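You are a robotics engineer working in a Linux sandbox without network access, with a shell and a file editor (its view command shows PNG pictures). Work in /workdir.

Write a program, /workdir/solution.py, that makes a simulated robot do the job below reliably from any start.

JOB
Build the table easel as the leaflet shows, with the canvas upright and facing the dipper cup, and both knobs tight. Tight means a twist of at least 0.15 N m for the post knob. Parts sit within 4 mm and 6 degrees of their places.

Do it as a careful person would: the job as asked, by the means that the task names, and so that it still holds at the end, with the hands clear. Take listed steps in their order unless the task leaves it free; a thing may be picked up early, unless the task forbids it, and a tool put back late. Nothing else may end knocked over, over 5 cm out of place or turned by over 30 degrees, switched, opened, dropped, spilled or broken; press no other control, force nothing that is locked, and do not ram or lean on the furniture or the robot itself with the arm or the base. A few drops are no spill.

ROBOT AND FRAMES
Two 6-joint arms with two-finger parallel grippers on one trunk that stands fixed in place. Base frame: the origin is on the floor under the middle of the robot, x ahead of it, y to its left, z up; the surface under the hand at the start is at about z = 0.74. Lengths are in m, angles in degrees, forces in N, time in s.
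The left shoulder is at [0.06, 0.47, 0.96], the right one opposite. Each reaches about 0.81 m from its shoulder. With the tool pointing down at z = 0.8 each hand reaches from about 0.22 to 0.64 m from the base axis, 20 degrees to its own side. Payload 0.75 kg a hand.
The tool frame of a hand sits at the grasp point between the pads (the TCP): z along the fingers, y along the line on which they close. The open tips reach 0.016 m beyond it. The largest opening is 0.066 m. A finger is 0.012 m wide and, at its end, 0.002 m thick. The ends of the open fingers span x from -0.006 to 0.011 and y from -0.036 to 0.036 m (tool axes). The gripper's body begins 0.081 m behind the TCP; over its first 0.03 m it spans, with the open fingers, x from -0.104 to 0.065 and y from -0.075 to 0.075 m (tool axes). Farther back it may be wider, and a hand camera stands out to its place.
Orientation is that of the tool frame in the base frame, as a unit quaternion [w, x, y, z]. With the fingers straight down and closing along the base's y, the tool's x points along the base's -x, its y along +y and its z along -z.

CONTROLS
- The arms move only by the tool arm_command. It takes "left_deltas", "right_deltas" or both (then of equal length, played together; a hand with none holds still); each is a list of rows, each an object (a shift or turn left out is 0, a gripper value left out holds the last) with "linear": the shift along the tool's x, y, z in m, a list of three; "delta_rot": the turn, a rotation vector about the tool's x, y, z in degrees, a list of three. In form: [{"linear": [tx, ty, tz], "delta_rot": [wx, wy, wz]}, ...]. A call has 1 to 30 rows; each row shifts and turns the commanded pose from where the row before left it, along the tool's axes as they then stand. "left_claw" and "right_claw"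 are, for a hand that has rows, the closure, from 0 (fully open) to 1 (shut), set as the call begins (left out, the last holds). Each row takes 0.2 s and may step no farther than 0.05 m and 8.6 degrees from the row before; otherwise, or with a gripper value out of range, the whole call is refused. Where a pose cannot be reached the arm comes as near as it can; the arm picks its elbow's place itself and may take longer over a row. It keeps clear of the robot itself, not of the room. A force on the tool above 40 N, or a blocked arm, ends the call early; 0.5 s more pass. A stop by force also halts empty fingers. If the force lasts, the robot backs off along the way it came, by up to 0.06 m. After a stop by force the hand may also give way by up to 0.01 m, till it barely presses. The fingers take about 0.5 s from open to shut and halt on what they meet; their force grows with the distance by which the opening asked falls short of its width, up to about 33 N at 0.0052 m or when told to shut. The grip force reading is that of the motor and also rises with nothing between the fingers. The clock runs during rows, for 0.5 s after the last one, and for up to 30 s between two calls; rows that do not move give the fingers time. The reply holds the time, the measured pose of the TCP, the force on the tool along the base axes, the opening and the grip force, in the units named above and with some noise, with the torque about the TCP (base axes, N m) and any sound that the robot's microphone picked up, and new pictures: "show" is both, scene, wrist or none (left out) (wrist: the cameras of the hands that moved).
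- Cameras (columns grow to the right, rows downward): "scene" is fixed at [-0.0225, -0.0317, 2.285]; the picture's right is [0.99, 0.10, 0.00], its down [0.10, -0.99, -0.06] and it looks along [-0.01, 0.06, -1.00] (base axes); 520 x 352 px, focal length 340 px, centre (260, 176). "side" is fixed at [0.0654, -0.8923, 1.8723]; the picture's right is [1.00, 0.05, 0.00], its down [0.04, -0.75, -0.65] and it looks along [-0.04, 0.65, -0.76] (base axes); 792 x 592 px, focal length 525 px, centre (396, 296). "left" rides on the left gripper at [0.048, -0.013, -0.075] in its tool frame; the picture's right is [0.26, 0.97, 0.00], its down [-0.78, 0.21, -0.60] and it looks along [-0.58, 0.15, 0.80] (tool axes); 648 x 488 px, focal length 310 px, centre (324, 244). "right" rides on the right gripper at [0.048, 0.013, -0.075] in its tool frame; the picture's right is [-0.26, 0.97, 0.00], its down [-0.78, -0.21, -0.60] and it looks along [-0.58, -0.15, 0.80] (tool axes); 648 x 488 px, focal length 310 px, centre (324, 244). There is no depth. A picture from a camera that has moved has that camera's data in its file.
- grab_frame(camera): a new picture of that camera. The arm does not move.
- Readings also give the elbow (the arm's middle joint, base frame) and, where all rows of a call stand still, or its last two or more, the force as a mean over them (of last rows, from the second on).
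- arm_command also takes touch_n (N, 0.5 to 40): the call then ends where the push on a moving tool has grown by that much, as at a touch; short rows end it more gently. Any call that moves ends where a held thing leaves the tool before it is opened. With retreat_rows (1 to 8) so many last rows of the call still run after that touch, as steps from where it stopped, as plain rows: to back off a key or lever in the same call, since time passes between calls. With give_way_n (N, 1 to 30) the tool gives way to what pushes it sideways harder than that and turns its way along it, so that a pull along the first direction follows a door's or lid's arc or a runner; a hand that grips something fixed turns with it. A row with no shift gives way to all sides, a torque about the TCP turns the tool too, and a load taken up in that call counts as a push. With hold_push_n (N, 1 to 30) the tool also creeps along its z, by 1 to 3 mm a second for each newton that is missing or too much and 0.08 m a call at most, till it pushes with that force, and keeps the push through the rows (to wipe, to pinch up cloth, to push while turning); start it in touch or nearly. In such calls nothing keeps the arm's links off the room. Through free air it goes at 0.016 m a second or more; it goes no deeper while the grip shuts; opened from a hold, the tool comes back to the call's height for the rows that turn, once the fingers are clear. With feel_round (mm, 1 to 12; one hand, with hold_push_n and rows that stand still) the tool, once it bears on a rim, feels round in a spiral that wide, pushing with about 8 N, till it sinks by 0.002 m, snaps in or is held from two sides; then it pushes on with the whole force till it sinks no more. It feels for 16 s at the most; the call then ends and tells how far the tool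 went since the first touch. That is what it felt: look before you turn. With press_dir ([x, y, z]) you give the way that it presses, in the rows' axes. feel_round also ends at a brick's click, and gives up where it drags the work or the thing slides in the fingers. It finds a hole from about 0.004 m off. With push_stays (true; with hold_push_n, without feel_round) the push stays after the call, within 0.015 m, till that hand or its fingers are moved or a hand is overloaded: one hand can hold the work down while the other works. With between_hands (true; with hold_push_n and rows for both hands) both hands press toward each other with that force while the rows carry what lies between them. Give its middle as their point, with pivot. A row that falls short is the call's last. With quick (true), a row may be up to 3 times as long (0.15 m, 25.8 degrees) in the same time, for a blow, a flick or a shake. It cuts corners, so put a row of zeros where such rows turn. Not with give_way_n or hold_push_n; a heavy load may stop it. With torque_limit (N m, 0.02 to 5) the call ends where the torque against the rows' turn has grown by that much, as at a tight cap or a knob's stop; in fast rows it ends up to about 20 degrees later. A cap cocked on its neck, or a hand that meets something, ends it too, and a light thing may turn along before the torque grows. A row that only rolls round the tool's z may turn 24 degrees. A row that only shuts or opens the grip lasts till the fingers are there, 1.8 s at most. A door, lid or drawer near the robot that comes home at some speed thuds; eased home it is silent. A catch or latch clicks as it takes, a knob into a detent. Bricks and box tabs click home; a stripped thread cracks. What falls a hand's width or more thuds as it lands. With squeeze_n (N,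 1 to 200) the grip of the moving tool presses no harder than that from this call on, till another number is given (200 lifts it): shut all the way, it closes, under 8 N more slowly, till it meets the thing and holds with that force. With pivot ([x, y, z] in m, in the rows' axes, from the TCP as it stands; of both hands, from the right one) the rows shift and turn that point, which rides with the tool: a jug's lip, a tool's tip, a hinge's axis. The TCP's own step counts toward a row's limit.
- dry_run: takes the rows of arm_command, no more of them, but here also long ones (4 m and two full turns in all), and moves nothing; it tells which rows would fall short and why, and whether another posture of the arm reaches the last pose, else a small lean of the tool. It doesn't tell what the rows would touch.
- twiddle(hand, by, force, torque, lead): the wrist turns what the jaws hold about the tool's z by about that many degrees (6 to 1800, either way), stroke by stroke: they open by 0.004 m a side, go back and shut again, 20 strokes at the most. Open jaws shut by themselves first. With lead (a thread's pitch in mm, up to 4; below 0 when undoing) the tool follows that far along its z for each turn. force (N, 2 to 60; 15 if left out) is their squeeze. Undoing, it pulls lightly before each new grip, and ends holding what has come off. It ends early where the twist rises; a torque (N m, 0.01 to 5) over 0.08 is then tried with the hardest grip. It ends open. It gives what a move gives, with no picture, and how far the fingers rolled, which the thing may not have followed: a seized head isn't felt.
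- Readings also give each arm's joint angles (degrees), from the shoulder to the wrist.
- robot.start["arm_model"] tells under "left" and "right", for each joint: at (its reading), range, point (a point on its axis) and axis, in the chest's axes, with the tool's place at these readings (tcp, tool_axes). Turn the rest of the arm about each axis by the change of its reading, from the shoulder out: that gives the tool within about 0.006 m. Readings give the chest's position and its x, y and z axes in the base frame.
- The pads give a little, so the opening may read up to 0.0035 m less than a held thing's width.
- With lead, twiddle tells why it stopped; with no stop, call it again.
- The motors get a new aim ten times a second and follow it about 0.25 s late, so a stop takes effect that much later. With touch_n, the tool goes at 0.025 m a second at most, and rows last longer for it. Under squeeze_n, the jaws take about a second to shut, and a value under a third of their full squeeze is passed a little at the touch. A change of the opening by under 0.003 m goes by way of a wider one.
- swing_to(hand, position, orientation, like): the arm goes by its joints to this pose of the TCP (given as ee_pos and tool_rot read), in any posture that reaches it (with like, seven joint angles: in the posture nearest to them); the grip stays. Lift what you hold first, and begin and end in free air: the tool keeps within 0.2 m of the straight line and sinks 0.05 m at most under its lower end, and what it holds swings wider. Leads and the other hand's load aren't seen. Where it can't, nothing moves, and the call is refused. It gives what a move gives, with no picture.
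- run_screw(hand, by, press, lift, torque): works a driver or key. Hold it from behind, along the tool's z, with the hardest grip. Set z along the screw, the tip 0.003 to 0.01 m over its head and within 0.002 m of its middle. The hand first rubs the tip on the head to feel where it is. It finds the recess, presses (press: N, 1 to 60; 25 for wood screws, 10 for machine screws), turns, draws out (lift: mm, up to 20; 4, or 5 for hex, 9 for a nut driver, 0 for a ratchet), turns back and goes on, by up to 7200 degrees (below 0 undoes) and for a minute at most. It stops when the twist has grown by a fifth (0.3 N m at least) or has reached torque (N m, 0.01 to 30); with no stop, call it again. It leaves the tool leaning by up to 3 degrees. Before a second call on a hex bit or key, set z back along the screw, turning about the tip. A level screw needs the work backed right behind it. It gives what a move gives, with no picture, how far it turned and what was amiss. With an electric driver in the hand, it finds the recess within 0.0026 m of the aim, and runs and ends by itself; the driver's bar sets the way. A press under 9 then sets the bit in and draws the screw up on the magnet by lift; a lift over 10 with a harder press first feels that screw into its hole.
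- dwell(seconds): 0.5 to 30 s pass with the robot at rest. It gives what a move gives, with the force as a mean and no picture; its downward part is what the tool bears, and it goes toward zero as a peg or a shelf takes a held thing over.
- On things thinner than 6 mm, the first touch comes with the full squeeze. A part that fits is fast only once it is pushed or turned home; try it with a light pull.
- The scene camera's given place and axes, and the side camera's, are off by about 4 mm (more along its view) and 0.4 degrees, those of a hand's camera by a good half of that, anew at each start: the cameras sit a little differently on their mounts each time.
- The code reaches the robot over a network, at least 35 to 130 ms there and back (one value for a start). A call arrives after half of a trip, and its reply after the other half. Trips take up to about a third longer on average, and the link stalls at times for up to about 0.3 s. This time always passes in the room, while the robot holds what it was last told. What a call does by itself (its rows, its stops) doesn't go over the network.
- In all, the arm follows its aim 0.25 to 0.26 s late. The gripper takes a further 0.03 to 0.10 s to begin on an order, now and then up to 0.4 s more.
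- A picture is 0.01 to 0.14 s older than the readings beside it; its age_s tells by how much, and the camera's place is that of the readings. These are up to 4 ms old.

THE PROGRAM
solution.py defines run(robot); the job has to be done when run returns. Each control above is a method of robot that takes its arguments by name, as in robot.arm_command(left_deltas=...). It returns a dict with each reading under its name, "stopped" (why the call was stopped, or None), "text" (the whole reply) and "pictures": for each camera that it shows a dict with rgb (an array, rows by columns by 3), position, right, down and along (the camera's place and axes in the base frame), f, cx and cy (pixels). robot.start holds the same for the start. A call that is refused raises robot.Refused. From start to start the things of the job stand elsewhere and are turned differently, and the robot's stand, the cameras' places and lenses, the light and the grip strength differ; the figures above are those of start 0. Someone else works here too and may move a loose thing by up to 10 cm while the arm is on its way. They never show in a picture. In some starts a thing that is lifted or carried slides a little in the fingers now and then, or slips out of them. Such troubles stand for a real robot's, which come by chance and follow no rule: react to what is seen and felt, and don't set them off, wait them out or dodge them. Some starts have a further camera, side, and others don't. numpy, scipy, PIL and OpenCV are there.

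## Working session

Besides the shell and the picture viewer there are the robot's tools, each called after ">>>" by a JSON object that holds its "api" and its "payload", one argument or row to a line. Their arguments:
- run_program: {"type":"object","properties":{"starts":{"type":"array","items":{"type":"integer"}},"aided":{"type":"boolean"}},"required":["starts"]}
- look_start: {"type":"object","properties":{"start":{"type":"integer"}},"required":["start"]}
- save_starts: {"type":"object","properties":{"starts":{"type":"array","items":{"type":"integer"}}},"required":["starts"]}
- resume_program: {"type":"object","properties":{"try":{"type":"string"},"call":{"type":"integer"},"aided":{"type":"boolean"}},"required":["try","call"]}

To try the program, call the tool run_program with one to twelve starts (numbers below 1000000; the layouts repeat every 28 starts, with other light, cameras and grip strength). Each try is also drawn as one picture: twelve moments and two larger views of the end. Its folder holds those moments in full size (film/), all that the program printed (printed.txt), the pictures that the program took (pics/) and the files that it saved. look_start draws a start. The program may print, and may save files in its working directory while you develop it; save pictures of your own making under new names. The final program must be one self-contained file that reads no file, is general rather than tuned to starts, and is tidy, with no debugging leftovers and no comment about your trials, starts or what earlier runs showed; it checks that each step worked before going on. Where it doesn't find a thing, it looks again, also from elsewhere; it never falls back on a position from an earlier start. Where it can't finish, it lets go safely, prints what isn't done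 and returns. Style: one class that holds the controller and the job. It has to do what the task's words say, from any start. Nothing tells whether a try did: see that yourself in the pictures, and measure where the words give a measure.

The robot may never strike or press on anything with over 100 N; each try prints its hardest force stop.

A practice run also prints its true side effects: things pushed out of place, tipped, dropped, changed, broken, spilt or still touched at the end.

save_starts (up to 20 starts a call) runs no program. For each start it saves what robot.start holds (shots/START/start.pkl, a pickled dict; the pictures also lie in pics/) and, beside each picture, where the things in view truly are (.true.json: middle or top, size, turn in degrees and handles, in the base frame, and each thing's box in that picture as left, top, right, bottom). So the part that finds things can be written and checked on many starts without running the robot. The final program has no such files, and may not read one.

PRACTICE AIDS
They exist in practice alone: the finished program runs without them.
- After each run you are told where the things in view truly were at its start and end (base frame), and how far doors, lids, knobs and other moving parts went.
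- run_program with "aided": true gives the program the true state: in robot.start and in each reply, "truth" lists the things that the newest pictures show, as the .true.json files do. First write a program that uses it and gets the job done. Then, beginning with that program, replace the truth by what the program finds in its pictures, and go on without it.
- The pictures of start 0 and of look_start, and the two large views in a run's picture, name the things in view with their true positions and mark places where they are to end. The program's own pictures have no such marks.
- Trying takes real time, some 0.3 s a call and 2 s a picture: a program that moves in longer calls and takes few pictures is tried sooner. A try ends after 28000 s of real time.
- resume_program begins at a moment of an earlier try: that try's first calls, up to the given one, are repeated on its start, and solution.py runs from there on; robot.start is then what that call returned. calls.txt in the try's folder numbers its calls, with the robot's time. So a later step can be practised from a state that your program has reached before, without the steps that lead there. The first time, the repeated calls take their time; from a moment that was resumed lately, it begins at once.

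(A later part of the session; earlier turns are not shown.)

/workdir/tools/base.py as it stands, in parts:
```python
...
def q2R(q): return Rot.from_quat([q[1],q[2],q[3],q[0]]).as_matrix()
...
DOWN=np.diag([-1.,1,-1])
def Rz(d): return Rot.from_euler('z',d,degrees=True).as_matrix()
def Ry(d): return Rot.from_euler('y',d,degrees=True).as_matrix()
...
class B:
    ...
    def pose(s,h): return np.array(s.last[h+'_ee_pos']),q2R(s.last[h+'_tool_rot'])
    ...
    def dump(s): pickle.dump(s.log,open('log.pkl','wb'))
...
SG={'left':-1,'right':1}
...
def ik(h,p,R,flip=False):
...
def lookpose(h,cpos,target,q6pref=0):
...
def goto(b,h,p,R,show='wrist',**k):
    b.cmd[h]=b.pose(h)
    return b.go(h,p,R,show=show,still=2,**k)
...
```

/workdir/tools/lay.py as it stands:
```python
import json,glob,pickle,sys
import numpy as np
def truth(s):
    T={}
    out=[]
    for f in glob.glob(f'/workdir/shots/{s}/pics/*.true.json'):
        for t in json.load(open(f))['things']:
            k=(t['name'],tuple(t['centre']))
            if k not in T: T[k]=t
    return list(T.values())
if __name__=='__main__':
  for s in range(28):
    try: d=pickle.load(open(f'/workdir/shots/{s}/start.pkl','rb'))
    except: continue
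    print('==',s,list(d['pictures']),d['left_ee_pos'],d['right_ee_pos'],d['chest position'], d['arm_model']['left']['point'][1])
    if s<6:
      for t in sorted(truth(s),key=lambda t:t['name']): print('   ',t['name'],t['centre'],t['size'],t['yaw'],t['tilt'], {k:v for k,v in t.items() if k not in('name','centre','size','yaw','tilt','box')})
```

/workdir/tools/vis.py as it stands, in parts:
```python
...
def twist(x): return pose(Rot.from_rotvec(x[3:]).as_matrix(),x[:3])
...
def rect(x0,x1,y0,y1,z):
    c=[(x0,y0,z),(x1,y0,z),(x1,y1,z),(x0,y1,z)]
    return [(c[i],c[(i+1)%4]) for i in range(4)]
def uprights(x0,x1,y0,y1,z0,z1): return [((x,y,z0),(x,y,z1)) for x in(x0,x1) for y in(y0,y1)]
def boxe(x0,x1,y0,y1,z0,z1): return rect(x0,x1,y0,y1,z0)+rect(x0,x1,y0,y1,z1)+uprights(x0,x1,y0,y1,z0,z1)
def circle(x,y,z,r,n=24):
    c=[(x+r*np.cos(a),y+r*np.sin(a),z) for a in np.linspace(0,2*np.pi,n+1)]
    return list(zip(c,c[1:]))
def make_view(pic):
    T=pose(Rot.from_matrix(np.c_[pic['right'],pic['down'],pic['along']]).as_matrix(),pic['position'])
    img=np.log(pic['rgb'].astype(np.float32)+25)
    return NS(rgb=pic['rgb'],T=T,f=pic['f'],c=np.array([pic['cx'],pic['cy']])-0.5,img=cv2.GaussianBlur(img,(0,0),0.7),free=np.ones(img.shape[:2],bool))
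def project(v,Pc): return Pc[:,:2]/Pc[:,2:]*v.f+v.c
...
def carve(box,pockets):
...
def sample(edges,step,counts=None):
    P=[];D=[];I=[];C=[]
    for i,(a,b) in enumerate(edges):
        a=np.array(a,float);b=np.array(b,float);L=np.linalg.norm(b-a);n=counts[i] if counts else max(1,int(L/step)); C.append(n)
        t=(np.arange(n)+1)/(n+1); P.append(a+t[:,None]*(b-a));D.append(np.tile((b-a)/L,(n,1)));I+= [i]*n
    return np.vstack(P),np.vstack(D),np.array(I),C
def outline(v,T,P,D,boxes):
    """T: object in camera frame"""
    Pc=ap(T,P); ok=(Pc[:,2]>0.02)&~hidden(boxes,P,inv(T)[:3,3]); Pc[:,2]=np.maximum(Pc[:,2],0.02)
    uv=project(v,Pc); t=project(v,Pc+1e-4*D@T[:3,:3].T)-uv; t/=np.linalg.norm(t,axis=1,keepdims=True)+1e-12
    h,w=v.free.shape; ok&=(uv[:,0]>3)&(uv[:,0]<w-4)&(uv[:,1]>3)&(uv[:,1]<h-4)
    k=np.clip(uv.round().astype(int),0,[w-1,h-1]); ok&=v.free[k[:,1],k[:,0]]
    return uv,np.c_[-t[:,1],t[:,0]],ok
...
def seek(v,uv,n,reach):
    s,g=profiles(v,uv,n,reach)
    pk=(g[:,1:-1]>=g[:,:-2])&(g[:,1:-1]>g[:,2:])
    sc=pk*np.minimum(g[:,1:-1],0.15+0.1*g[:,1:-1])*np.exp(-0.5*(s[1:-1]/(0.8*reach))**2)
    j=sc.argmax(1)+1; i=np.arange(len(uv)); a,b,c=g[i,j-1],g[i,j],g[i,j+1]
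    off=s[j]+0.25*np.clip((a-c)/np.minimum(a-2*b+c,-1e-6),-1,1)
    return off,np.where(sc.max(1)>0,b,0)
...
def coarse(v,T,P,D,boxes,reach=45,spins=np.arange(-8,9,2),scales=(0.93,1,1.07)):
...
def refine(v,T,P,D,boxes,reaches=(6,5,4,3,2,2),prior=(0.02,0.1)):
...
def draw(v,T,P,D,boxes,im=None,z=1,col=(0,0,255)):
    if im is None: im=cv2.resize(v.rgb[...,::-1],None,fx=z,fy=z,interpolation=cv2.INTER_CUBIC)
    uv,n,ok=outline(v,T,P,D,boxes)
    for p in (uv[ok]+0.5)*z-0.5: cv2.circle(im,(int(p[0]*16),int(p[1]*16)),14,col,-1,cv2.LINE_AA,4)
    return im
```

```bash
cd /workdir; python3 -c "
import cv2,numpy as np,pickle
L=[d for d in pickle.load(open('runs/006_start2/log.pkl','rb')) if d['pictures']]
print([list(d['pictures']) for d in L])
t=[cv2.rotate(d['pictures']['right']['rgb'][...,::-1],cv2.ROTATE_180) for d in L]
g=lambda x:(255*(x/255.)**0.6).astype(np.uint8)
cv2.imwrite('view/a.png',g(np.vstack([np.hstack([t[0],t[1]]),np.hstack([t[2],t[6]])])))
cv2.imwrite('view/b.png',cv2.resize(np.vstack([np.hstack([d['pictures']['right']['rgb'][...,::-1] for d in L[8+i*4:12+i*4]]) for i in range(2)]),None,fx=0.6,fy=0.6))
"
```

```text
[['right'], ['right'], ['right'], ['right'], ['right'], ['right'], ['right'], ['right'], ['right', 'left'], ['right', 'left'], ['right', 'left'], ['right', 'left'], ['right', 'left'], ['right', 'left'], ['right', 'left'], ['right', 'left']]
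```

View /workdir/view/a.png

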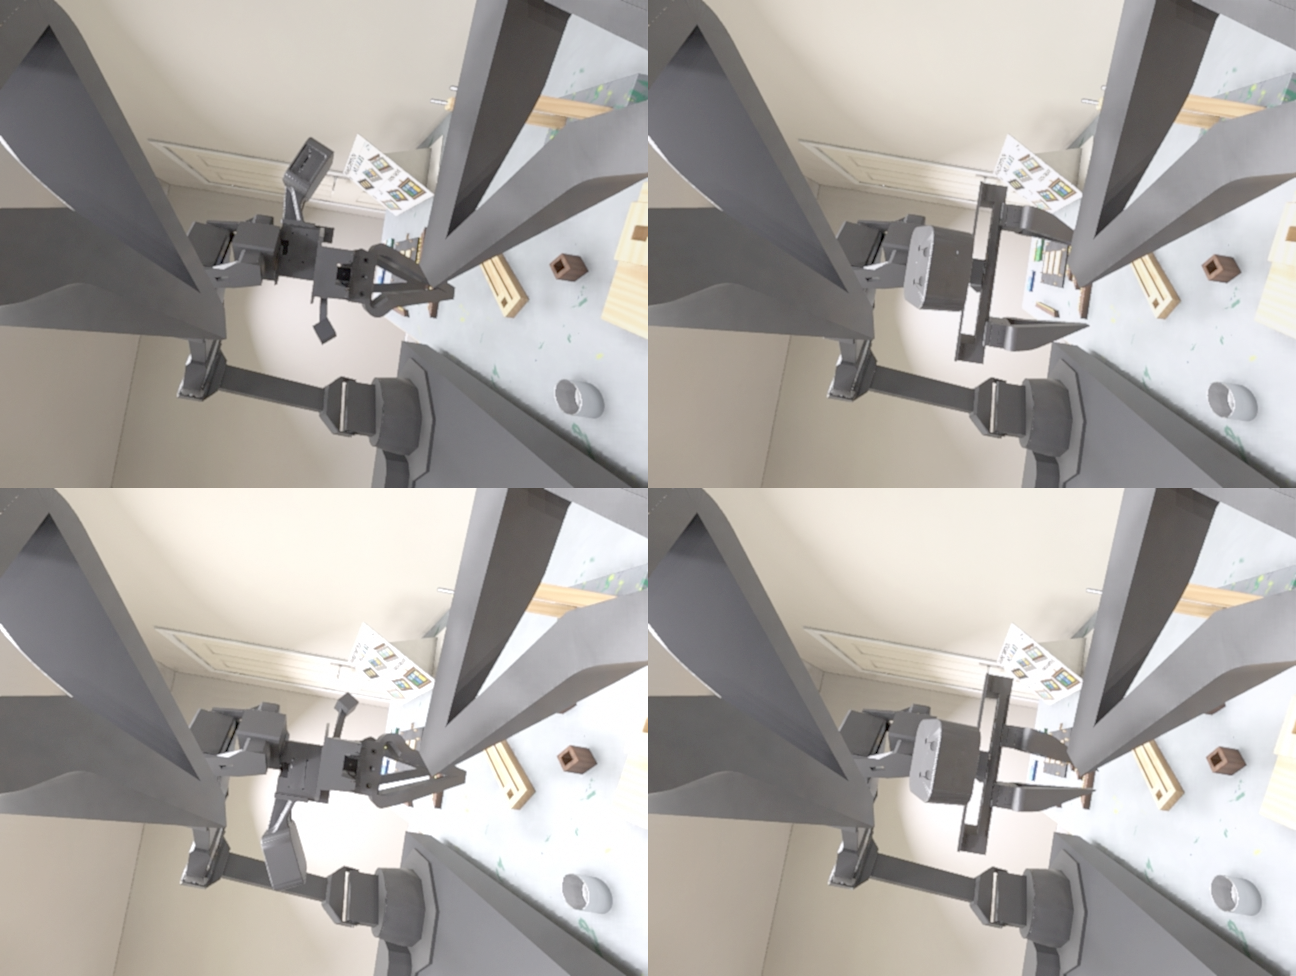

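View /workdir/view/b.png

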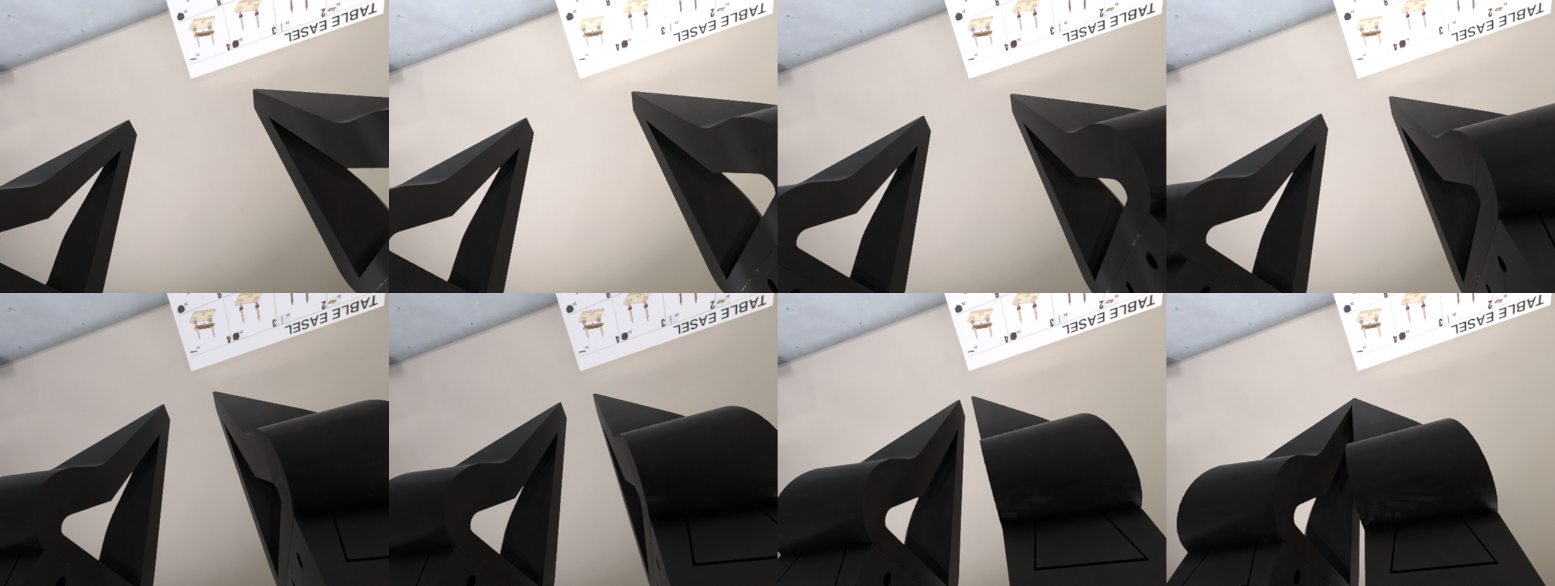

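```bash
cd /workdir; cat > /tmp/g.py <<'E'
import sys; sys.path.insert(0,'/workdir/tools')
from base import *; from vis import *
L=[d for d in pickle.load(open('runs/006_start2/log.pkl','rb')) if d['pictures']]
out=[]
for i in (0,2):
    d=L[i]; v=make_view(d['pictures']['right']); Tt=pose(q2R(d['left_tool_rot']),d['left_ee_pos'])
    xs=np.arange(-0.14,0.10,1/3000); zs=np.arange(-0.23,0.05,1/3000); X,Z=np.meshgrid(xs,zs)
    uv=project(v,ap(inv(v.T)@Tt,np.c_[X.ravel(),0*X.ravel(),Z.ravel()])).reshape(X.shape+(2,)).astype(np.float32)
    print(ap(inv(Tt),v.T[:3,3]))
    im=cv2.remap((255*(v.rgb[...,::-1]/255.)**0.6).astype(np.uint8),uv[...,0],uv[...,1],cv2.INTER_CUBIC)
    for x in np.arange(-0.14,0.1,0.02): 
        u=int((x+0.14)*3000); cv2.line(im,(u,0),(u,900),(0,0,255) if abs(x)<1e-6 else (255,160,0),1); cv2.putText(im,'%d'%round(x*1000),(u+2,12),0,0.4,(0,0,200))
    for z in np.arange(-0.22,0.05,0.02): 
        u=int((z+0.23)*3000); cv2.line(im,(0,u),(900,u),(0,0,255) if abs(z)<1e-6 else (255,160,0),1); cv2.putText(im,'%d'%round(z*1000),(2,u-2),0,0.4,(0,0,200))
    out.append(im)
cv2.imwrite('view/a.png',np.hstack(out))
E
python3 /tmp/g.py
```

```text
[ 0.00090149 -0.28510446 -0.10011441]
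[ 0.00219691  0.27979106 -0.09974241]
```

View /workdir/view/a.png

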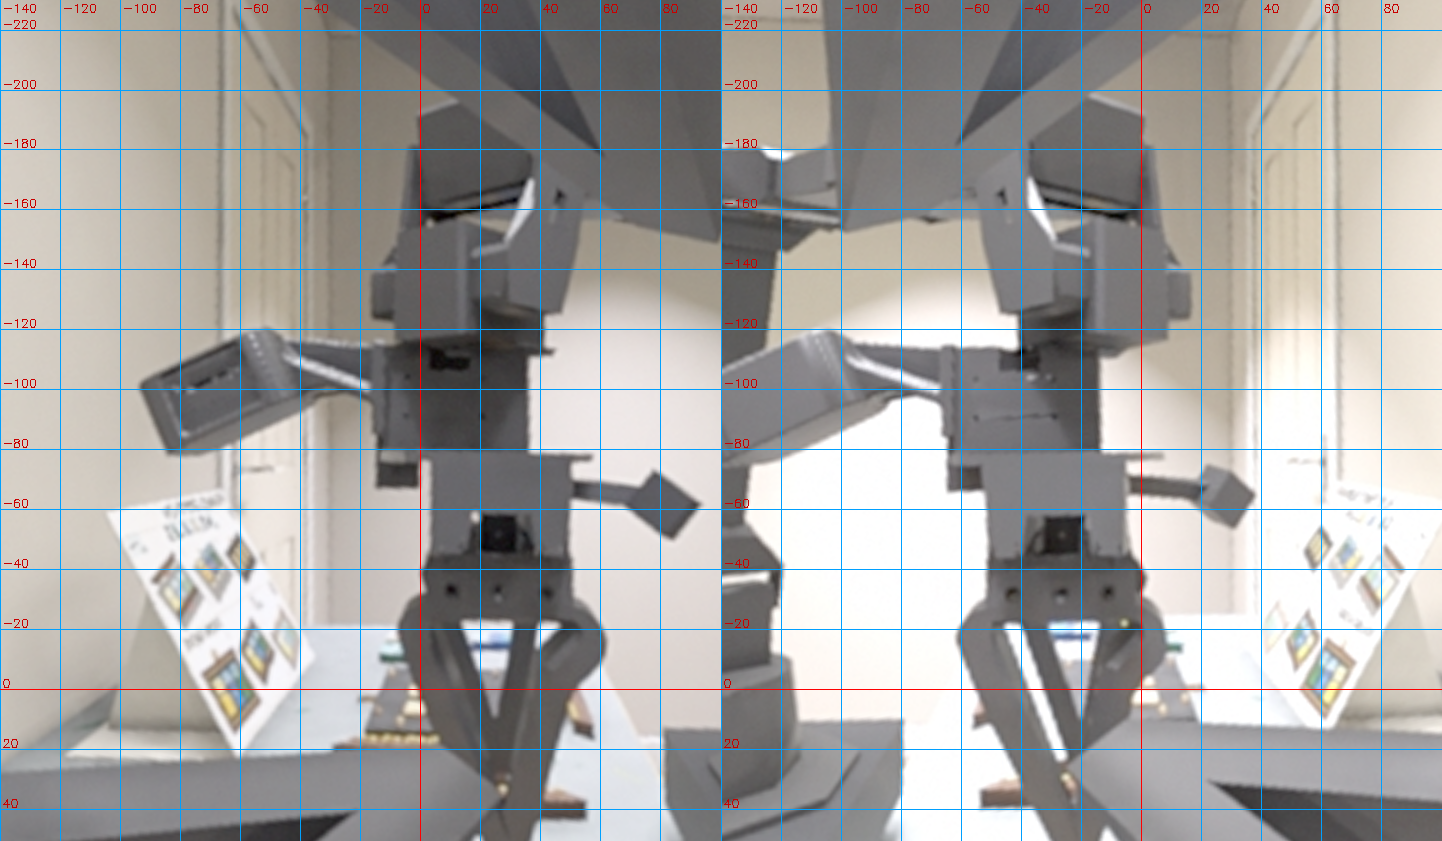

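```bash
cd /workdir
cat > /tmp/g.py <<'E'
import sys; sys.path.insert(0,'/workdir/tools')
from base import *; from vis import *
L=[d for d in pickle.load(open('runs/006_start2/log.pkl','rb')) if d['pictures']][8:]
out=[]
for h,side in(('right',-1),('right',1),('left',-1),('left',1)):
    d=L[0]; v=make_view(d['pictures'][h]); Tt=pose(q2R(d[h+'_tool_rot']),d[h+'_ee_pos'])
    xs=np.arange(-0.04,0.04,1/5000); zs=np.arange(-0.07,0.03,1/5000); X,Z=np.meshgrid(xs,zs)
    uv=project(v,ap(inv(v.T)@Tt,np.c_[X.ravel(),0*X.ravel()+side*0.033,Z.ravel()])).reshape(X.shape+(2,)).astype(np.float32)
    print(h,ap(inv(Tt),v.T[:3,3]))
    im=cv2.remap((255*(v.rgb[...,::-1]/255.)**0.5).astype(np.uint8),uv[...,0],uv[...,1],cv2.INTER_CUBIC)
    for x in np.arange(-0.04,0.04,0.01): 
        u=int((x+0.04)*5000+.5); cv2.line(im,(u,0),(u,900),(0,0,255) if abs(x)<1e-6 else (255,160,0),1); cv2.putText(im,'%d'%round(x*1000),(u+2,12),0,0.4,(0,0,200))
    for z in np.arange(-0.06,0.03,0.01): 
        u=int((z+0.07)*5000+.5); cv2.line(im,(0,u),(900,u),(0,0,255) if abs(z)<1e-6 else (255,160,0),1); cv2.putText(im,'%d'%round(z*1000),(2,u-2),0,0.4,(0,0,200))
    out.append(im)
cv2.imwrite('view/a.png',np.hstack(out))
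E
python3 /tmp/g.py
```

```text
right [ 0.04800315  0.01189086 -0.07526058]
right [ 0.04800315  0.01189086 -0.07526058]
left [ 0.04856666 -0.01252913 -0.07455147]
left [ 0.04856666 -0.01252913 -0.07455147]
```

View /workdir/view/a.png

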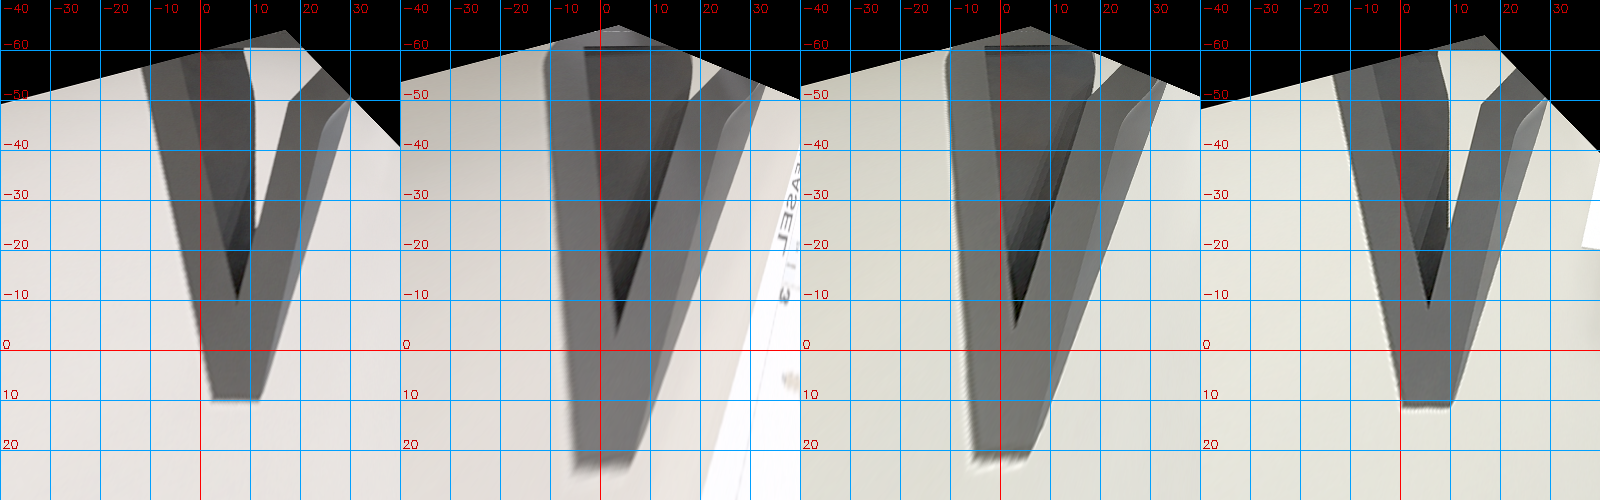

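```bash
cd /workdir; cat > tools/geo.py <<'E'
import sys; sys.path.insert(0,'/workdir/tools')
from base import *; from vis import *
from lay import truth
from scipy.optimize import least_squares
def fmask(v):
    dark=(v.rgb.max(2)<85).astype(np.uint8); dark=cv2.morphologyEx(dark,cv2.MORPH_OPEN,np.ones((3,3)))
    n,lab=cv2.connectedComponents(dark); keep=set(lab[-1])|set(lab[200:,0])|set(lab[200:,-1]); keep.discard(0)
    v.free=~(cv2.dilate(np.isin(lab,list(keep)).astype(np.uint8),np.ones((9,9)))>0)
def sq(x,y,h): return (x-h,x+h,y-h,y+h)
def pocket(r,z0,z1): return rect(*r,z1)+rect(*r,z0)+uprights(*r,z0,z1)
def thru(r,z0,z1): return rect(*r,z1)+uprights(*r,z0,z1)
M={}
def foot(p):
    e=boxe(-.11,.11,-.075,.075,0,p['zp']); B=carve((-.11,.11,-.075,.075,0,p['zp']),[sq(0,p['cy'],p['cr']*0.99)+(0,1)])
    for s in(-1,1):
        r=(s*p['sx']-p['bx'],s*p['sx']+p['bx'],p['by0'],p['by1']); e+=boxe(*r,p['zp'],p['zt'])+rect(*sq(s*p['sx'],p['sy'],p['h']),p['zt']); B.append(r+(0,p['zt']))
    e+=circle(0,p['cy'],p['zp'],p['cr'])
    return e,B
M['easel foot']=(foot,dict(zp=.018,zt=.038,sx=.08,sy=.02,h=.0075,bx=.018,by0=-.01,by1=.05,cy=-.045,cr=.0205))
def ledge(p):
    b=(-.1,.1,-.024,.024,0,.016); e=boxe(*b); K=[]
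    for s in(-1,1): r=sq(s*p['sx'],p['sy'],p['h']); e+=thru(r,0,.016); K.append(r+(-1,1))
    r=(-p['gx'],p['gx'],p['g0'],p['g1']); e+=pocket(r,p['gz'],.016);K.append(r+(p['gz'],1))
    r=(-p['tx'],p['tx'],p['t0'],p['t1']); e+=pocket(r,p['tz'],.016);K.append(r+(p['tz'],1))
    return e,carve(b,K)
M['grooved ledge']=(ledge,dict(sx=.08,sy=.01,h=.0077,gx=.061,g0=.001,g1=.019,gz=.010,tx=.09,t0=-.019,t1=-.007,tz=.011))
def clamp(p):
    b=(-.1,.1,-.014,.014,0,.016); e=boxe(*b); K=[]
    for s in(-1,1): r=sq(s*p['sx'],0,p['h']); e+=thru(r,0,.016); K.append(r+(-1,1))
    return e,carve(b,K)
M['clamp bar']=(clamp,dict(sx=.08,h=.0077))
def rail(p):
    b=(-.1,.1,-.012,.012,0,.012); e=boxe(*b)
    for s in(-1,1): e+=circle(s*p['sx'],0,.012,p['r'],12)
    return e,[b]
M['head rail']=(rail,dict(sx=.08,r=.004))
def collar(p):
    b=(-.013,.013,-.013,.013,0,.026); r=sq(0,0,p['h'])
    return boxe(*b)+rect(*r,.026),[b]
M['square collar']=(collar,dict(h=.0077))
def post(p):
    b=(-.007,.007,-.007,.007,0,p['L']); r=sq(0,0,.007)
    return uprights(*r,0.021,p['L'])+rect(*r,p['L']),[b]
def tpose(t): return pose(Rz(t['yaw']),np.array(t['centre'])-[0,0,t['size'][2]/2])
def fitdims(name,views,step=0.003):
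    fn,p0=M[name]; p=dict(p0); keys=list(p); e,B=fn(p); P,D,I,C=sample(e,step); Ts=[]
    for v,T in views:
        sc,T=coarse(v,T,P,D,B); T,g,r=refine(v,T,P,D,B); Ts.append(T); print(name,'coarse %.2f good %.2f rms %.2f'%(sc,g,r))
    for reach in(5,4,3,2,2):
        e,B=fn(p); P,D,I,C=sample(e,step,C); obs=[]
        for (v,_),T in zip(views,Ts):
            uv,n,ok=outline(v,T,P,D,B); off,g=seek(v,uv[ok],n[ok],reach); obs.append((ok,uv[ok]+off[:,None]*n[ok],n[ok],np.clip(g/0.08,0,1)))
        def res(x):
            P=sample(fn(dict(zip(keys,x[:len(keys)])))[0],step,C)[0]; r=[(x[:len(keys)]-list(p0.values()))/0.01]
            for i,((v,_),T,(ok,goal,n,w)) in enumerate(zip(views,Ts,obs)):
                r.append(w*((project(v,ap(T@twist(x[len(keys)+6*i:][:6]),P[ok]))-goal)*n).sum(1))
            return np.concatenate(r)
        s=least_squares(res,np.r_[list(p.values()),np.zeros(6*len(Ts))],loss='cauchy',f_scale=0.25*reach,x_scale=1e-3,max_nfev=12)
        p=dict(zip(keys,s.x)); Ts=[T@twist(s.x[len(keys)+6*i:][:6]) for i,T in enumerate(Ts)]
    print(name,{k:round(x*1000,2) for k,x in p.items()})
    e,B=fn(p); P,D,I,C=sample(e,step,C)
    return [draw(v,T,P,D,B) for (v,_),T in zip(views,Ts)]
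if __name__=='__main__':
    L=[d for d in pickle.load(open('runs/005_start9/log.pkl','rb')) if d['pictures']]
    V=[make_view(list(d['pictures'].values())[0]) for d in L]
    for v in V: fmask(v)
    TT={t['name']:t for t in truth(9)}; TT['square collar']=[t for t in truth(9) if t['name']=='square collar' and t['centre'][0]<0.35][0]
    out=[]
    for name,idx in(('easel foot',(8,9,10)),('grooved ledge',(11,12,13)),('clamp bar',(0,2)),('head rail',(4,5)),('square collar',(14,15))):
        out+=fitdims(name,[(V[i],inv(V[i].T)@tpose(TT[name])) for i in idx])
    cv2.imwrite('view/a.png',np.vstack([np.hstack([o[:400,60:590] for o in out[i*3:i*3+3]]) for i in range(3)]))
E
time python3 tools/geo.py
```

```text
easel foot coarse 0.68 good 0.71 rms 0.33
easel foot coarse 0.57 good 0.50 rms 0.55
easel foot coarse 0.77 good 0.73 rms 0.38
easel foot {'zp': np.float64(19.11), 'zt': np.float64(36.89), 'sx': np.float64(80.18), 'sy': np.float64(22.26), 'h': np.float64(7.35), 'bx': np.float64(17.8), 'by0': np.float64(-7.64), 'by1': np.float64(51.44), 'cy': np.float64(-43.93), 'cr': np.float64(20.19)}
grooved ledge coarse 0.68 good 0.58 rms 0.48
grooved ledge coarse 0.74 good 0.73 rms 0.43
grooved ledge coarse 0.83 good 0.57 rms 0.35
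grooved ledge {'sx': np.float64(79.92), 'sy': np.float64(9.96), 'h': np.float64(7.3), 'gx': np.float64(60.7), 'g0': np.float64(1.09), 'g1': np.float64(18.46), 'gz': np.float64(11.72), 'tx': np.float64(89.95), 't0': np.float64(-18.31), 't1': np.float64(-5.89), 'tz': np.float64(11.58)}
clamp bar coarse 0.63 good 0.77 rms 0.34
clamp bar coarse 0.73 good 0.89 rms 0.20
clamp bar {'sx': np.float64(79.74), 'h': np.float64(7.59)}
head rail coarse 0.87 good 0.93 rms 0.14
head rail coarse 0.72 good 0.90 rms 0.20
head rail {'sx': np.float64(79.82), 'r': np.float64(3.93)}
square collar coarse 0.98 good 0.74 rms 0.49
square collar coarse 0.94 good 0.97 rms 0.34
square collar {'h': np.float64(7.74)}
real	0m14.146s
user	0m17.404s
sys	0m0.975s
```

View /workdir/view/a.png

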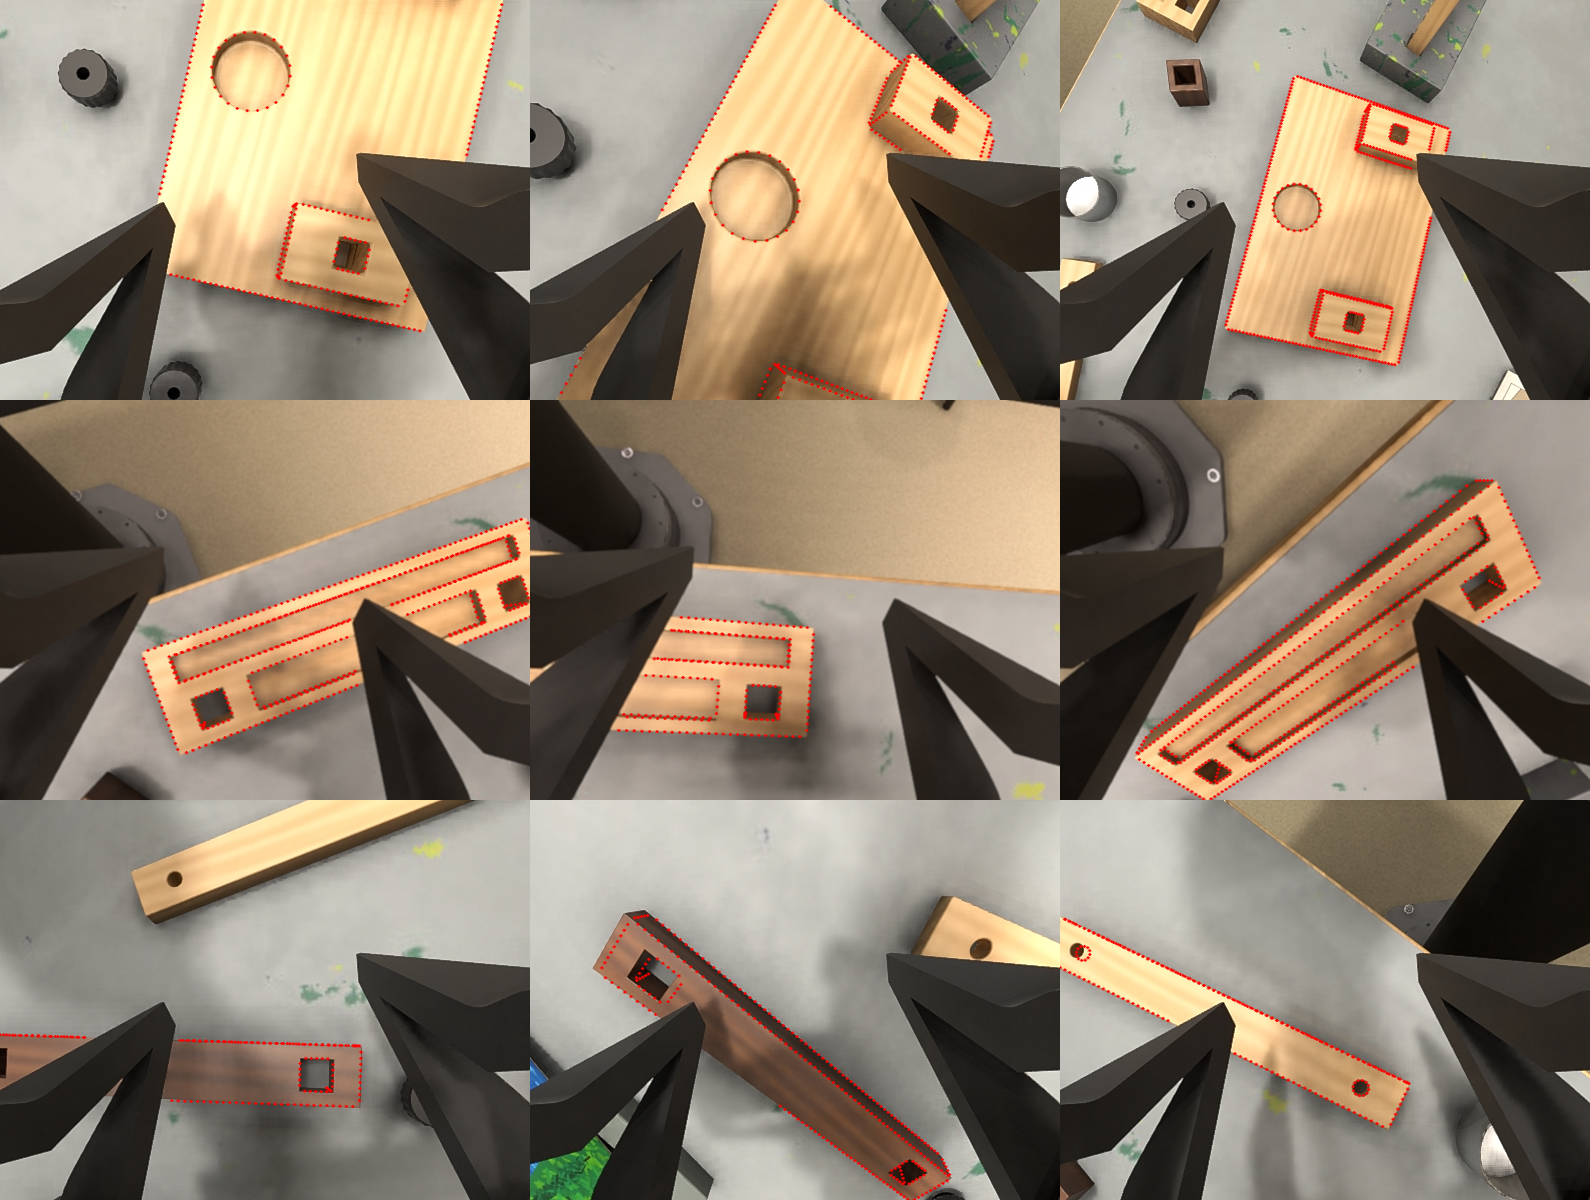

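```bash
cd /workdir; cat tools/base.py > solution.py; cat >> solution.py <<'E'
import io,contextlib
def run(robot):
    with contextlib.redirect_stdout(io.StringIO()): run2(robot)
def run2(robot):
    b=B(robot); rng=np.random.default_rng(1)
    F=np.array([t for t in robot.start['truth'] if t['name']=='easel foot'][0]['centre'])
    for h,o in(('left','right'),('right','left')):
        goto(b,o,[0.22,-SG[o]*0.45,1.1],DOWN,show=None)
        n=0
        while n<24:
            c=F+[rng.uniform(-0.22,0.03),-SG[h]*rng.uniform(-0.08,0.25),rng.uniform(0.2,0.36)]
            r=lookpose(h,c,F+[rng.uniform(-.03,.03),rng.uniform(-.03,.03),0],q6pref=rng.uniform(-120,120))
            if r is None or r[1][2]<0.86 or r[1][0]>0.42: continue
            goto(b,h,r[1],r[2]); n+=1
            if n%8==0:
                for d in ([0,0.03,0],[0,-0.03,0],[0,0,0.03],[-0.03,0,0]):
                    goto(b,h,r[1]+d,r[2],show=None); goto(b,h,r[1],r[2])
    b.dump()
    fr=[]
    def rec(tag,d): fr.append((tag,{k:v for k,v in d.items() if k not in('pictures','truth')}))
    h='right'; R=Rz(-90)@Ry(-18)@DOWN; R=Rz(180)@R
    for p in ([0.33,0,0.97],[0.33,-0.08,0.86]):
        goto(b,h,np.array(p)+[0,-0.1,0.05],R,show=None); rec('start',goto(b,h,p,R,show=None))
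        for i in range(3): rec('dwell',robot.dwell(seconds=1))
        for i in range(3): rec('zero',robot.arm_command(right_deltas=[{}]))
        for ax in range(3):
            for s in [1]*8+[-1]*16+[1]*8:
                d=np.zeros(3); d[ax]=s*0.001
                rec(('step',d),robot.arm_command(right_deltas=[{'linear':(R.T@d).tolist()}]))
    pickle.dump(fr,open('fr.pkl','wb'))
E
```

```text
(no output)
```

>>> {"api": "run_program", "payload": {
  "starts": [2],
  "aided": true
}}

```text
start 2: the program ran to its end; ended at 351 s after 306 calls; force stops 0; side effects: none; picture: runs/007_start2/film.png
truly, at the start (base frame, m): easel foot middle [0.369, 0.048, 0.759], turned -103.0 degrees; easel post middle [0.58, 0.251, 0.851], turned -107.0 degrees; square collar middle [0.46, 0.269, 0.753], turned -157.0 degrees; easel post middle [0.559, 0.184, 0.851], turned -107.0 degrees; square collar middle [0.376, 0.229, 0.753], turned -143.0 degrees; grooved ledge middle [0.377, 0.399, 0.748], turned 48.0 degrees; landscape canvas middle [0.519, -0.185, 0.791], turned -92.0 degrees; clamp bar middle [0.473, -0.321, 0.748], turned 163.0 degrees; head rail middle [0.286, -0.153, 0.746], turned -171.0 degrees; dipper cup middle [0.224, 0.194, 0.754], turned 30.0 degrees; post knob middle [0.526, -0.069, 0.748], turned 117.0 degrees; post knob middle [0.515, -0.015, 0.748], turned -76.0 degrees; post holder middle [0.57, 0.217, 0.753], turned -107.0 degrees; canvas rest middle [0.519, -0.185, 0.748], turned -92.0 degrees
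truly, at the end (base frame, m): easel foot middle [0.369, 0.048, 0.759], turned -103.0 degrees; easel post middle [0.58, 0.251, 0.851], turned -107.0 degrees; square collar middle [0.46, 0.269, 0.753], turned -157.0 degrees; easel post middle [0.559, 0.184, 0.851], turned -107.0 degrees; square collar middle [0.376, 0.229, 0.753], turned -143.0 degrees; grooved ledge middle [0.377, 0.399, 0.748], turned 48.0 degrees; landscape canvas middle [0.519, -0.185, 0.791], turned -92.0 degrees; clamp bar middle [0.473, -0.321, 0.748], turned 163.0 degrees; head rail middle [0.286, -0.153, 0.746], turned -171.0 degrees; dipper cup middle [0.224, 0.194, 0.754], turned 30.0 degrees; post knob middle [0.526, -0.069, 0.748], turned 117.0 degrees; post knob middle [0.515, -0.015, 0.748], turned -76.0 degrees; canvas rest middle [0.519, -0.185, 0.748], turned -92.0 degrees; leaflet middle [0.704, -0.105, 0.873], turned -87.0 degrees; post holder middle [0.57, 0.217, 0.753], turned -107.0 degrees; long frame moulding middle [0.37, 0.64, 0.751], turned -2.0 degrees
```

```bash
cd /workdir; cat > /tmp/f.py <<'E'
import sys; sys.path.insert(0,'/workdir/tools')
from base import *
fr=pickle.load(open('runs/007_start2/fr.pkl','rb'))
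np.set_printoptions(suppress=True,linewidth=200)
R=Rz(180)@Rz(-90)@Ry(-18)@DOWN
ps=iter(([0.33,0,0.97],[0.33,-0.08,0.86]))
for i,(tag,d) in enumerate(fr[:103]):
    if tag=='start': p=np.array(next(ps)); p0=p.copy()
    if tag[0]=='step': p=p+tag[1]
    if i>7 and i%2: continue
    qc=ik('right',p,R); q=np.delete(d['right_joint angles'],2)
    print(tag if isinstance(tag,str) else 'st',d['time'],((p-p0)*1000).round(0),((d['right_ee_pos']-p)*1000).round(1),(q-qc).round(2),d['right_ft_force'])
E
python3 /tmp/f.py
```

```text
start 192.2 [0. 0. 0.] [ -2.9 -40.7 -46.4] [   3.68    0.48    6.83  163.6  -137.19  198.1 ] [2.0, 1.0, -1.2]
dwell 193.8 [0. 0. 0.] [ -3.8 -39.7 -45.7] [   3.78    0.48    6.73  163.6  -137.19  198.  ] [1.7, 3.3, -1.9]
dwell 195.3 [0. 0. 0.] [ -3.5 -39.6 -45. ] [   3.88    0.38    6.73  163.6  -137.09  198.  ] [1.2, 2.4, -1.2]
dwell 196.8 [0. 0. 0.] [ -3.5 -39.5 -44.6] [   3.88    0.38    6.73  163.6  -137.09  198.  ] [1.9, 2.9, 0.1]
zero 197.6 [0. 0. 0.] [ -3.7 -39.4 -44.5] [   3.88    0.38    6.73  163.6  -137.09  198.  ] [1.8, 3.2, -2.3]
zero 198.3 [0. 0. 0.] [ -3.7 -39.3 -44.3] [   3.88    0.28    6.73  163.6  -137.09  198.  ] [1.5, 2.6, -1.5]
zero 199.1 [0. 0. 0.] [ -3.7 -39.3 -44.1] [   3.88    0.28    6.73  163.6  -137.09  198.  ] [0.7, 3.4, -1.2]
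st 199.8 [1. 0. 0.] [ -4.6 -39.1 -43.7] [   3.98    0.16    6.92  163.58 -137.18  198.19] [1.0, 1.9, -2.4]
st 200.6 [2. 0. 0.] [ -5.5 -38.9 -43.5] [   4.08    0.03    7.02  163.56 -137.27  198.18] [-0.5, 0.2, -2.1]
st 202.1 [4. 0. 0.] [ -6.1 -39.5 -43.1] [   4.07   -0.21    7.43  163.52 -137.47  198.15] [-1.4, -0.9, -1.9]
st 203.5 [6. 0. 0.] [ -5.7 -39.9 -41.2] [   3.96   -0.56    7.53  163.48 -137.76  198.02] [-1.4, -1.8, -1.8]
st 205.0 [8. 0. 0.] [ -5.5 -40.6 -40.9] [   3.96   -0.8     7.85  163.44 -138.06  197.99] [-0.1, -2.0, -1.8]
st 206.5 [6. 0. 0.] [ -3.2 -40.5 -40.4] [   3.76   -0.56    7.33  163.48 -137.86  197.82] [-0.1, -0.1, -1.1]
st 208.0 [4. 0. 0.] [ -1.7 -40.1 -39.9] [   3.67   -0.31    6.93  163.52 -137.67  197.75] [2.6, 3.0, -0.8]
st 209.5 [2. 0. 0.] [ -1.7 -39.2 -39.9] [   3.68   -0.17    6.62  163.56 -137.47  197.78] [2.8, 4.7, -0.3]
st 211.0 [0. 0. 0.] [ -1.2 -38.5 -40.2] [   3.68    0.08    6.33  163.6  -137.19  197.8 ] [1.9, 3.3, -0.7]
st 212.4 [-2.  0.  0.] [ -1.6 -37.5 -41. ] [   3.69    0.32    6.13  163.64 -136.9   197.83] [2.9, 3.5, -0.7]
st 214.1 [-4.  0.  0.] [ -1.5 -37.4 -41.5] [   3.79    0.45    5.94  163.68 -136.61  197.95] [3.0, 4.7, -0.5]
st 215.5 [-6.  0.  0.] [ -2.2 -37.1 -43.1] [   3.79    0.69    5.96  163.72 -136.33  198.07] [3.6, 5.8, -0.2]
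st 217.1 [-8.  0.  0.] [ -1.4 -36.5 -42.9] [   3.79    0.82    5.58  163.76 -136.05  198.09] [2.9, 5.4, 0.1]
st 218.6 [-6.  0.  0.] [ -4.  -37.  -43.5] [   3.99    0.59    6.26  163.72 -136.13  198.37] [1.0, 2.4, -0.9]
st 220.1 [-4.  0.  0.] [ -5.1 -37.6 -43.1] [   4.09    0.25    6.64  163.68 -136.31  198.35] [-0.1, 1.1, -2.0]
st 221.5 [-2.  0.  0.] [ -6. -38. -43.] [   4.19    0.02    6.93  163.64 -136.5   198.33] [-0.5, 0.2, -2.2]
st 223.0 [0. 0. 0.] [ -5.4 -38.7 -41.2] [   4.08   -0.22    7.03  163.6  -136.89  198.2 ] [-1.0, -1.0, -1.9]
st 224.5 [0. 2. 0.] [ -4.9 -39.5 -39.2] [   3.95   -0.59    7.33  163.65 -137.19  198.02] [-3.0, -2.7, -1.5]
st 226.1 [0. 4. 0.] [ -3.6 -39.6 -35.9] [   3.83   -0.96    7.24  163.7  -137.61  197.84] [-1.5, -3.7, -1.0]
st 227.6 [0. 6. 0.] [ -2.6 -39.7 -34.5] [   3.7    -1.13    7.35  163.75 -138.02  197.66] [-3.4, -4.6, -0.5]
st 229.1 [0. 8. 0.] [ -2.1 -40.1 -34.5] [   3.57   -1.1     7.27  163.8  -138.45  197.48] [-2.8, -4.4, -1.3]
st 230.6 [0. 6. 0.] [ -2.1 -38.  -34.9] [   3.7    -0.73    6.65  163.75 -138.22  197.66] [0.4, 0.1, 1.4]
st 232.1 [0. 4. 0.] [ -2.2 -36.6 -35.9] [   3.83   -0.36    6.24  163.7  -138.01  197.84] [1.6, 3.6, 1.1]
st 233.6 [0. 2. 0.] [ -3.6 -37.  -39.6] [   3.95    0.01    6.33  163.65 -137.49  198.02] [2.6, 4.7, -0.1]
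st 235.1 [0. 0. 0.] [ -3.9 -35.7 -40.5] [   4.08    0.28    6.03  163.6  -137.29  198.2 ] [2.8, 5.9, -0.4]
st 236.5 [ 0. -2.  0.] [ -4.9 -36.3 -43. ] [   4.21    0.44    6.23  163.54 -136.78  198.29] [3.7, 6.3, -0.3]
st 238.0 [ 0. -4.  0.] [ -5.2 -36.1 -41.9] [   4.24    0.4     6.14  163.49 -136.48  198.47] [1.9, 6.5, -0.8]
st 239.5 [ 0. -6.  0.] [ -5.6 -35.9 -41.9] [   4.27    0.45    6.06  163.44 -136.08  198.55] [4.1, 7.4, -0.3]
st 241.0 [ 0. -8.  0.] [ -5.8 -36.6 -40.7] [   4.31    0.21    6.29  163.39 -135.69  198.64] [3.4, 6.9, 0.7]
st 242.5 [ 0. -6.  0.] [ -5.8 -38.6 -40.5] [   4.17   -0.25    6.86  163.44 -135.88  198.45] [0.7, 1.8, -1.0]
st 244.0 [ 0. -4.  0.] [ -5.5 -40.  -39.5] [   4.04   -0.6     7.24  163.49 -136.08  198.27] [-0.5, -1.2, -0.5]
st 245.5 [ 0. -2.  0.] [ -4.4 -39.9 -36.1] [   3.91   -0.96    7.23  163.54 -136.38  198.09] [-2.7, -3.2, -2.0]
st 246.9 [0. 0. 0.] [ -3.2 -40.2 -33.2] [   3.78   -1.22    7.23  163.6  -136.79  197.9 ] [-3.0, -5.3, -0.6]
st 248.4 [0. 0. 2.] [ -3.1 -40.  -34.3] [   3.78   -1.17    7.22  163.62 -137.53  197.84] [-2.0, -5.2, -0.8]
st 249.9 [0. 0. 4.] [ -2.6 -39.  -34. ] [   3.78   -1.02    7.02  163.65 -138.17  197.77] [-2.1, -3.6, -0.6]
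st 251.4 [0. 0. 6.] [ -3.  -39.5 -35.4] [   3.78   -0.97    7.12  163.67 -138.92  197.7 ] [-1.9, -4.0, -1.2]
st 252.9 [0. 0. 8.] [ -3.2 -38.6 -35.3] [   3.88   -0.92    7.03  163.7  -139.67  197.63] [-3.1, -3.7, -1.1]
st 254.4 [0. 0. 6.] [ -3.3 -37.5 -32. ] [   3.98   -0.97    6.52  163.67 -139.42  197.7 ] [-0.9, -0.1, 0.8]
st 255.9 [0. 0. 4.] [ -2.9 -36.7 -30.3] [   3.98   -1.02    6.22  163.65 -138.67  197.77] [1.0, 1.9, 1.6]
st 257.4 [0. 0. 2.] [ -2.9 -36.4 -29.3] [   3.98   -1.07    6.12  163.62 -138.03  197.84] [1.2, 0.7, 1.3]
st 258.9 [0. 0. 0.] [ -3.1 -37.2 -29.9] [   3.98   -1.12    6.33  163.6  -137.19  197.9 ] [1.2, 1.8, 1.4]
st 260.3 [ 0.  0. -2.] [ -3.1 -36.9 -29.1] [   3.98   -1.08    6.23  163.57 -136.44  197.97] [0.0, 0.1, 2.5]
st 261.8 [ 0.  0. -4.] [ -3.2 -37.  -28.6] [   3.98   -1.14    6.25  163.54 -135.8   198.04] [0.3, 2.0, 1.6]
st 263.3 [ 0.  0. -6.] [ -3.6 -37.6 -29.3] [   3.98   -1.2     6.46  163.52 -135.06  198.11] [-0.5, 1.7, 0.6]
st 264.8 [ 0.  0. -8.] [ -3.  -37.2 -29.1] [   3.88   -1.17    6.38  163.49 -134.32  198.28] [0.9, 0.0, 0.7]
st 266.3 [ 0.  0. -6.] [ -3.1 -37.4 -31.6] [   3.88   -1.1     6.66  163.52 -134.66  198.21] [0.0, 0.4, 0.6]
st 267.8 [ 0.  0. -4.] [ -3.7 -38.5 -33.7] [   3.88   -0.94    6.95  163.54 -135.4   198.04] [-2.1, -3.2, -0.7]
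st 269.3 [ 0.  0. -2.] [ -3.9 -39.2 -35.4] [   3.88   -0.88    7.13  163.57 -136.14  197.97] [-1.9, -3.3, -1.0]
st 270.8 [0. 0. 0.] [ -4.2 -39.5 -36.4] [   3.88   -0.82    7.23  163.6  -136.79  197.9 ] [-2.2, -3.9, -0.4]
```

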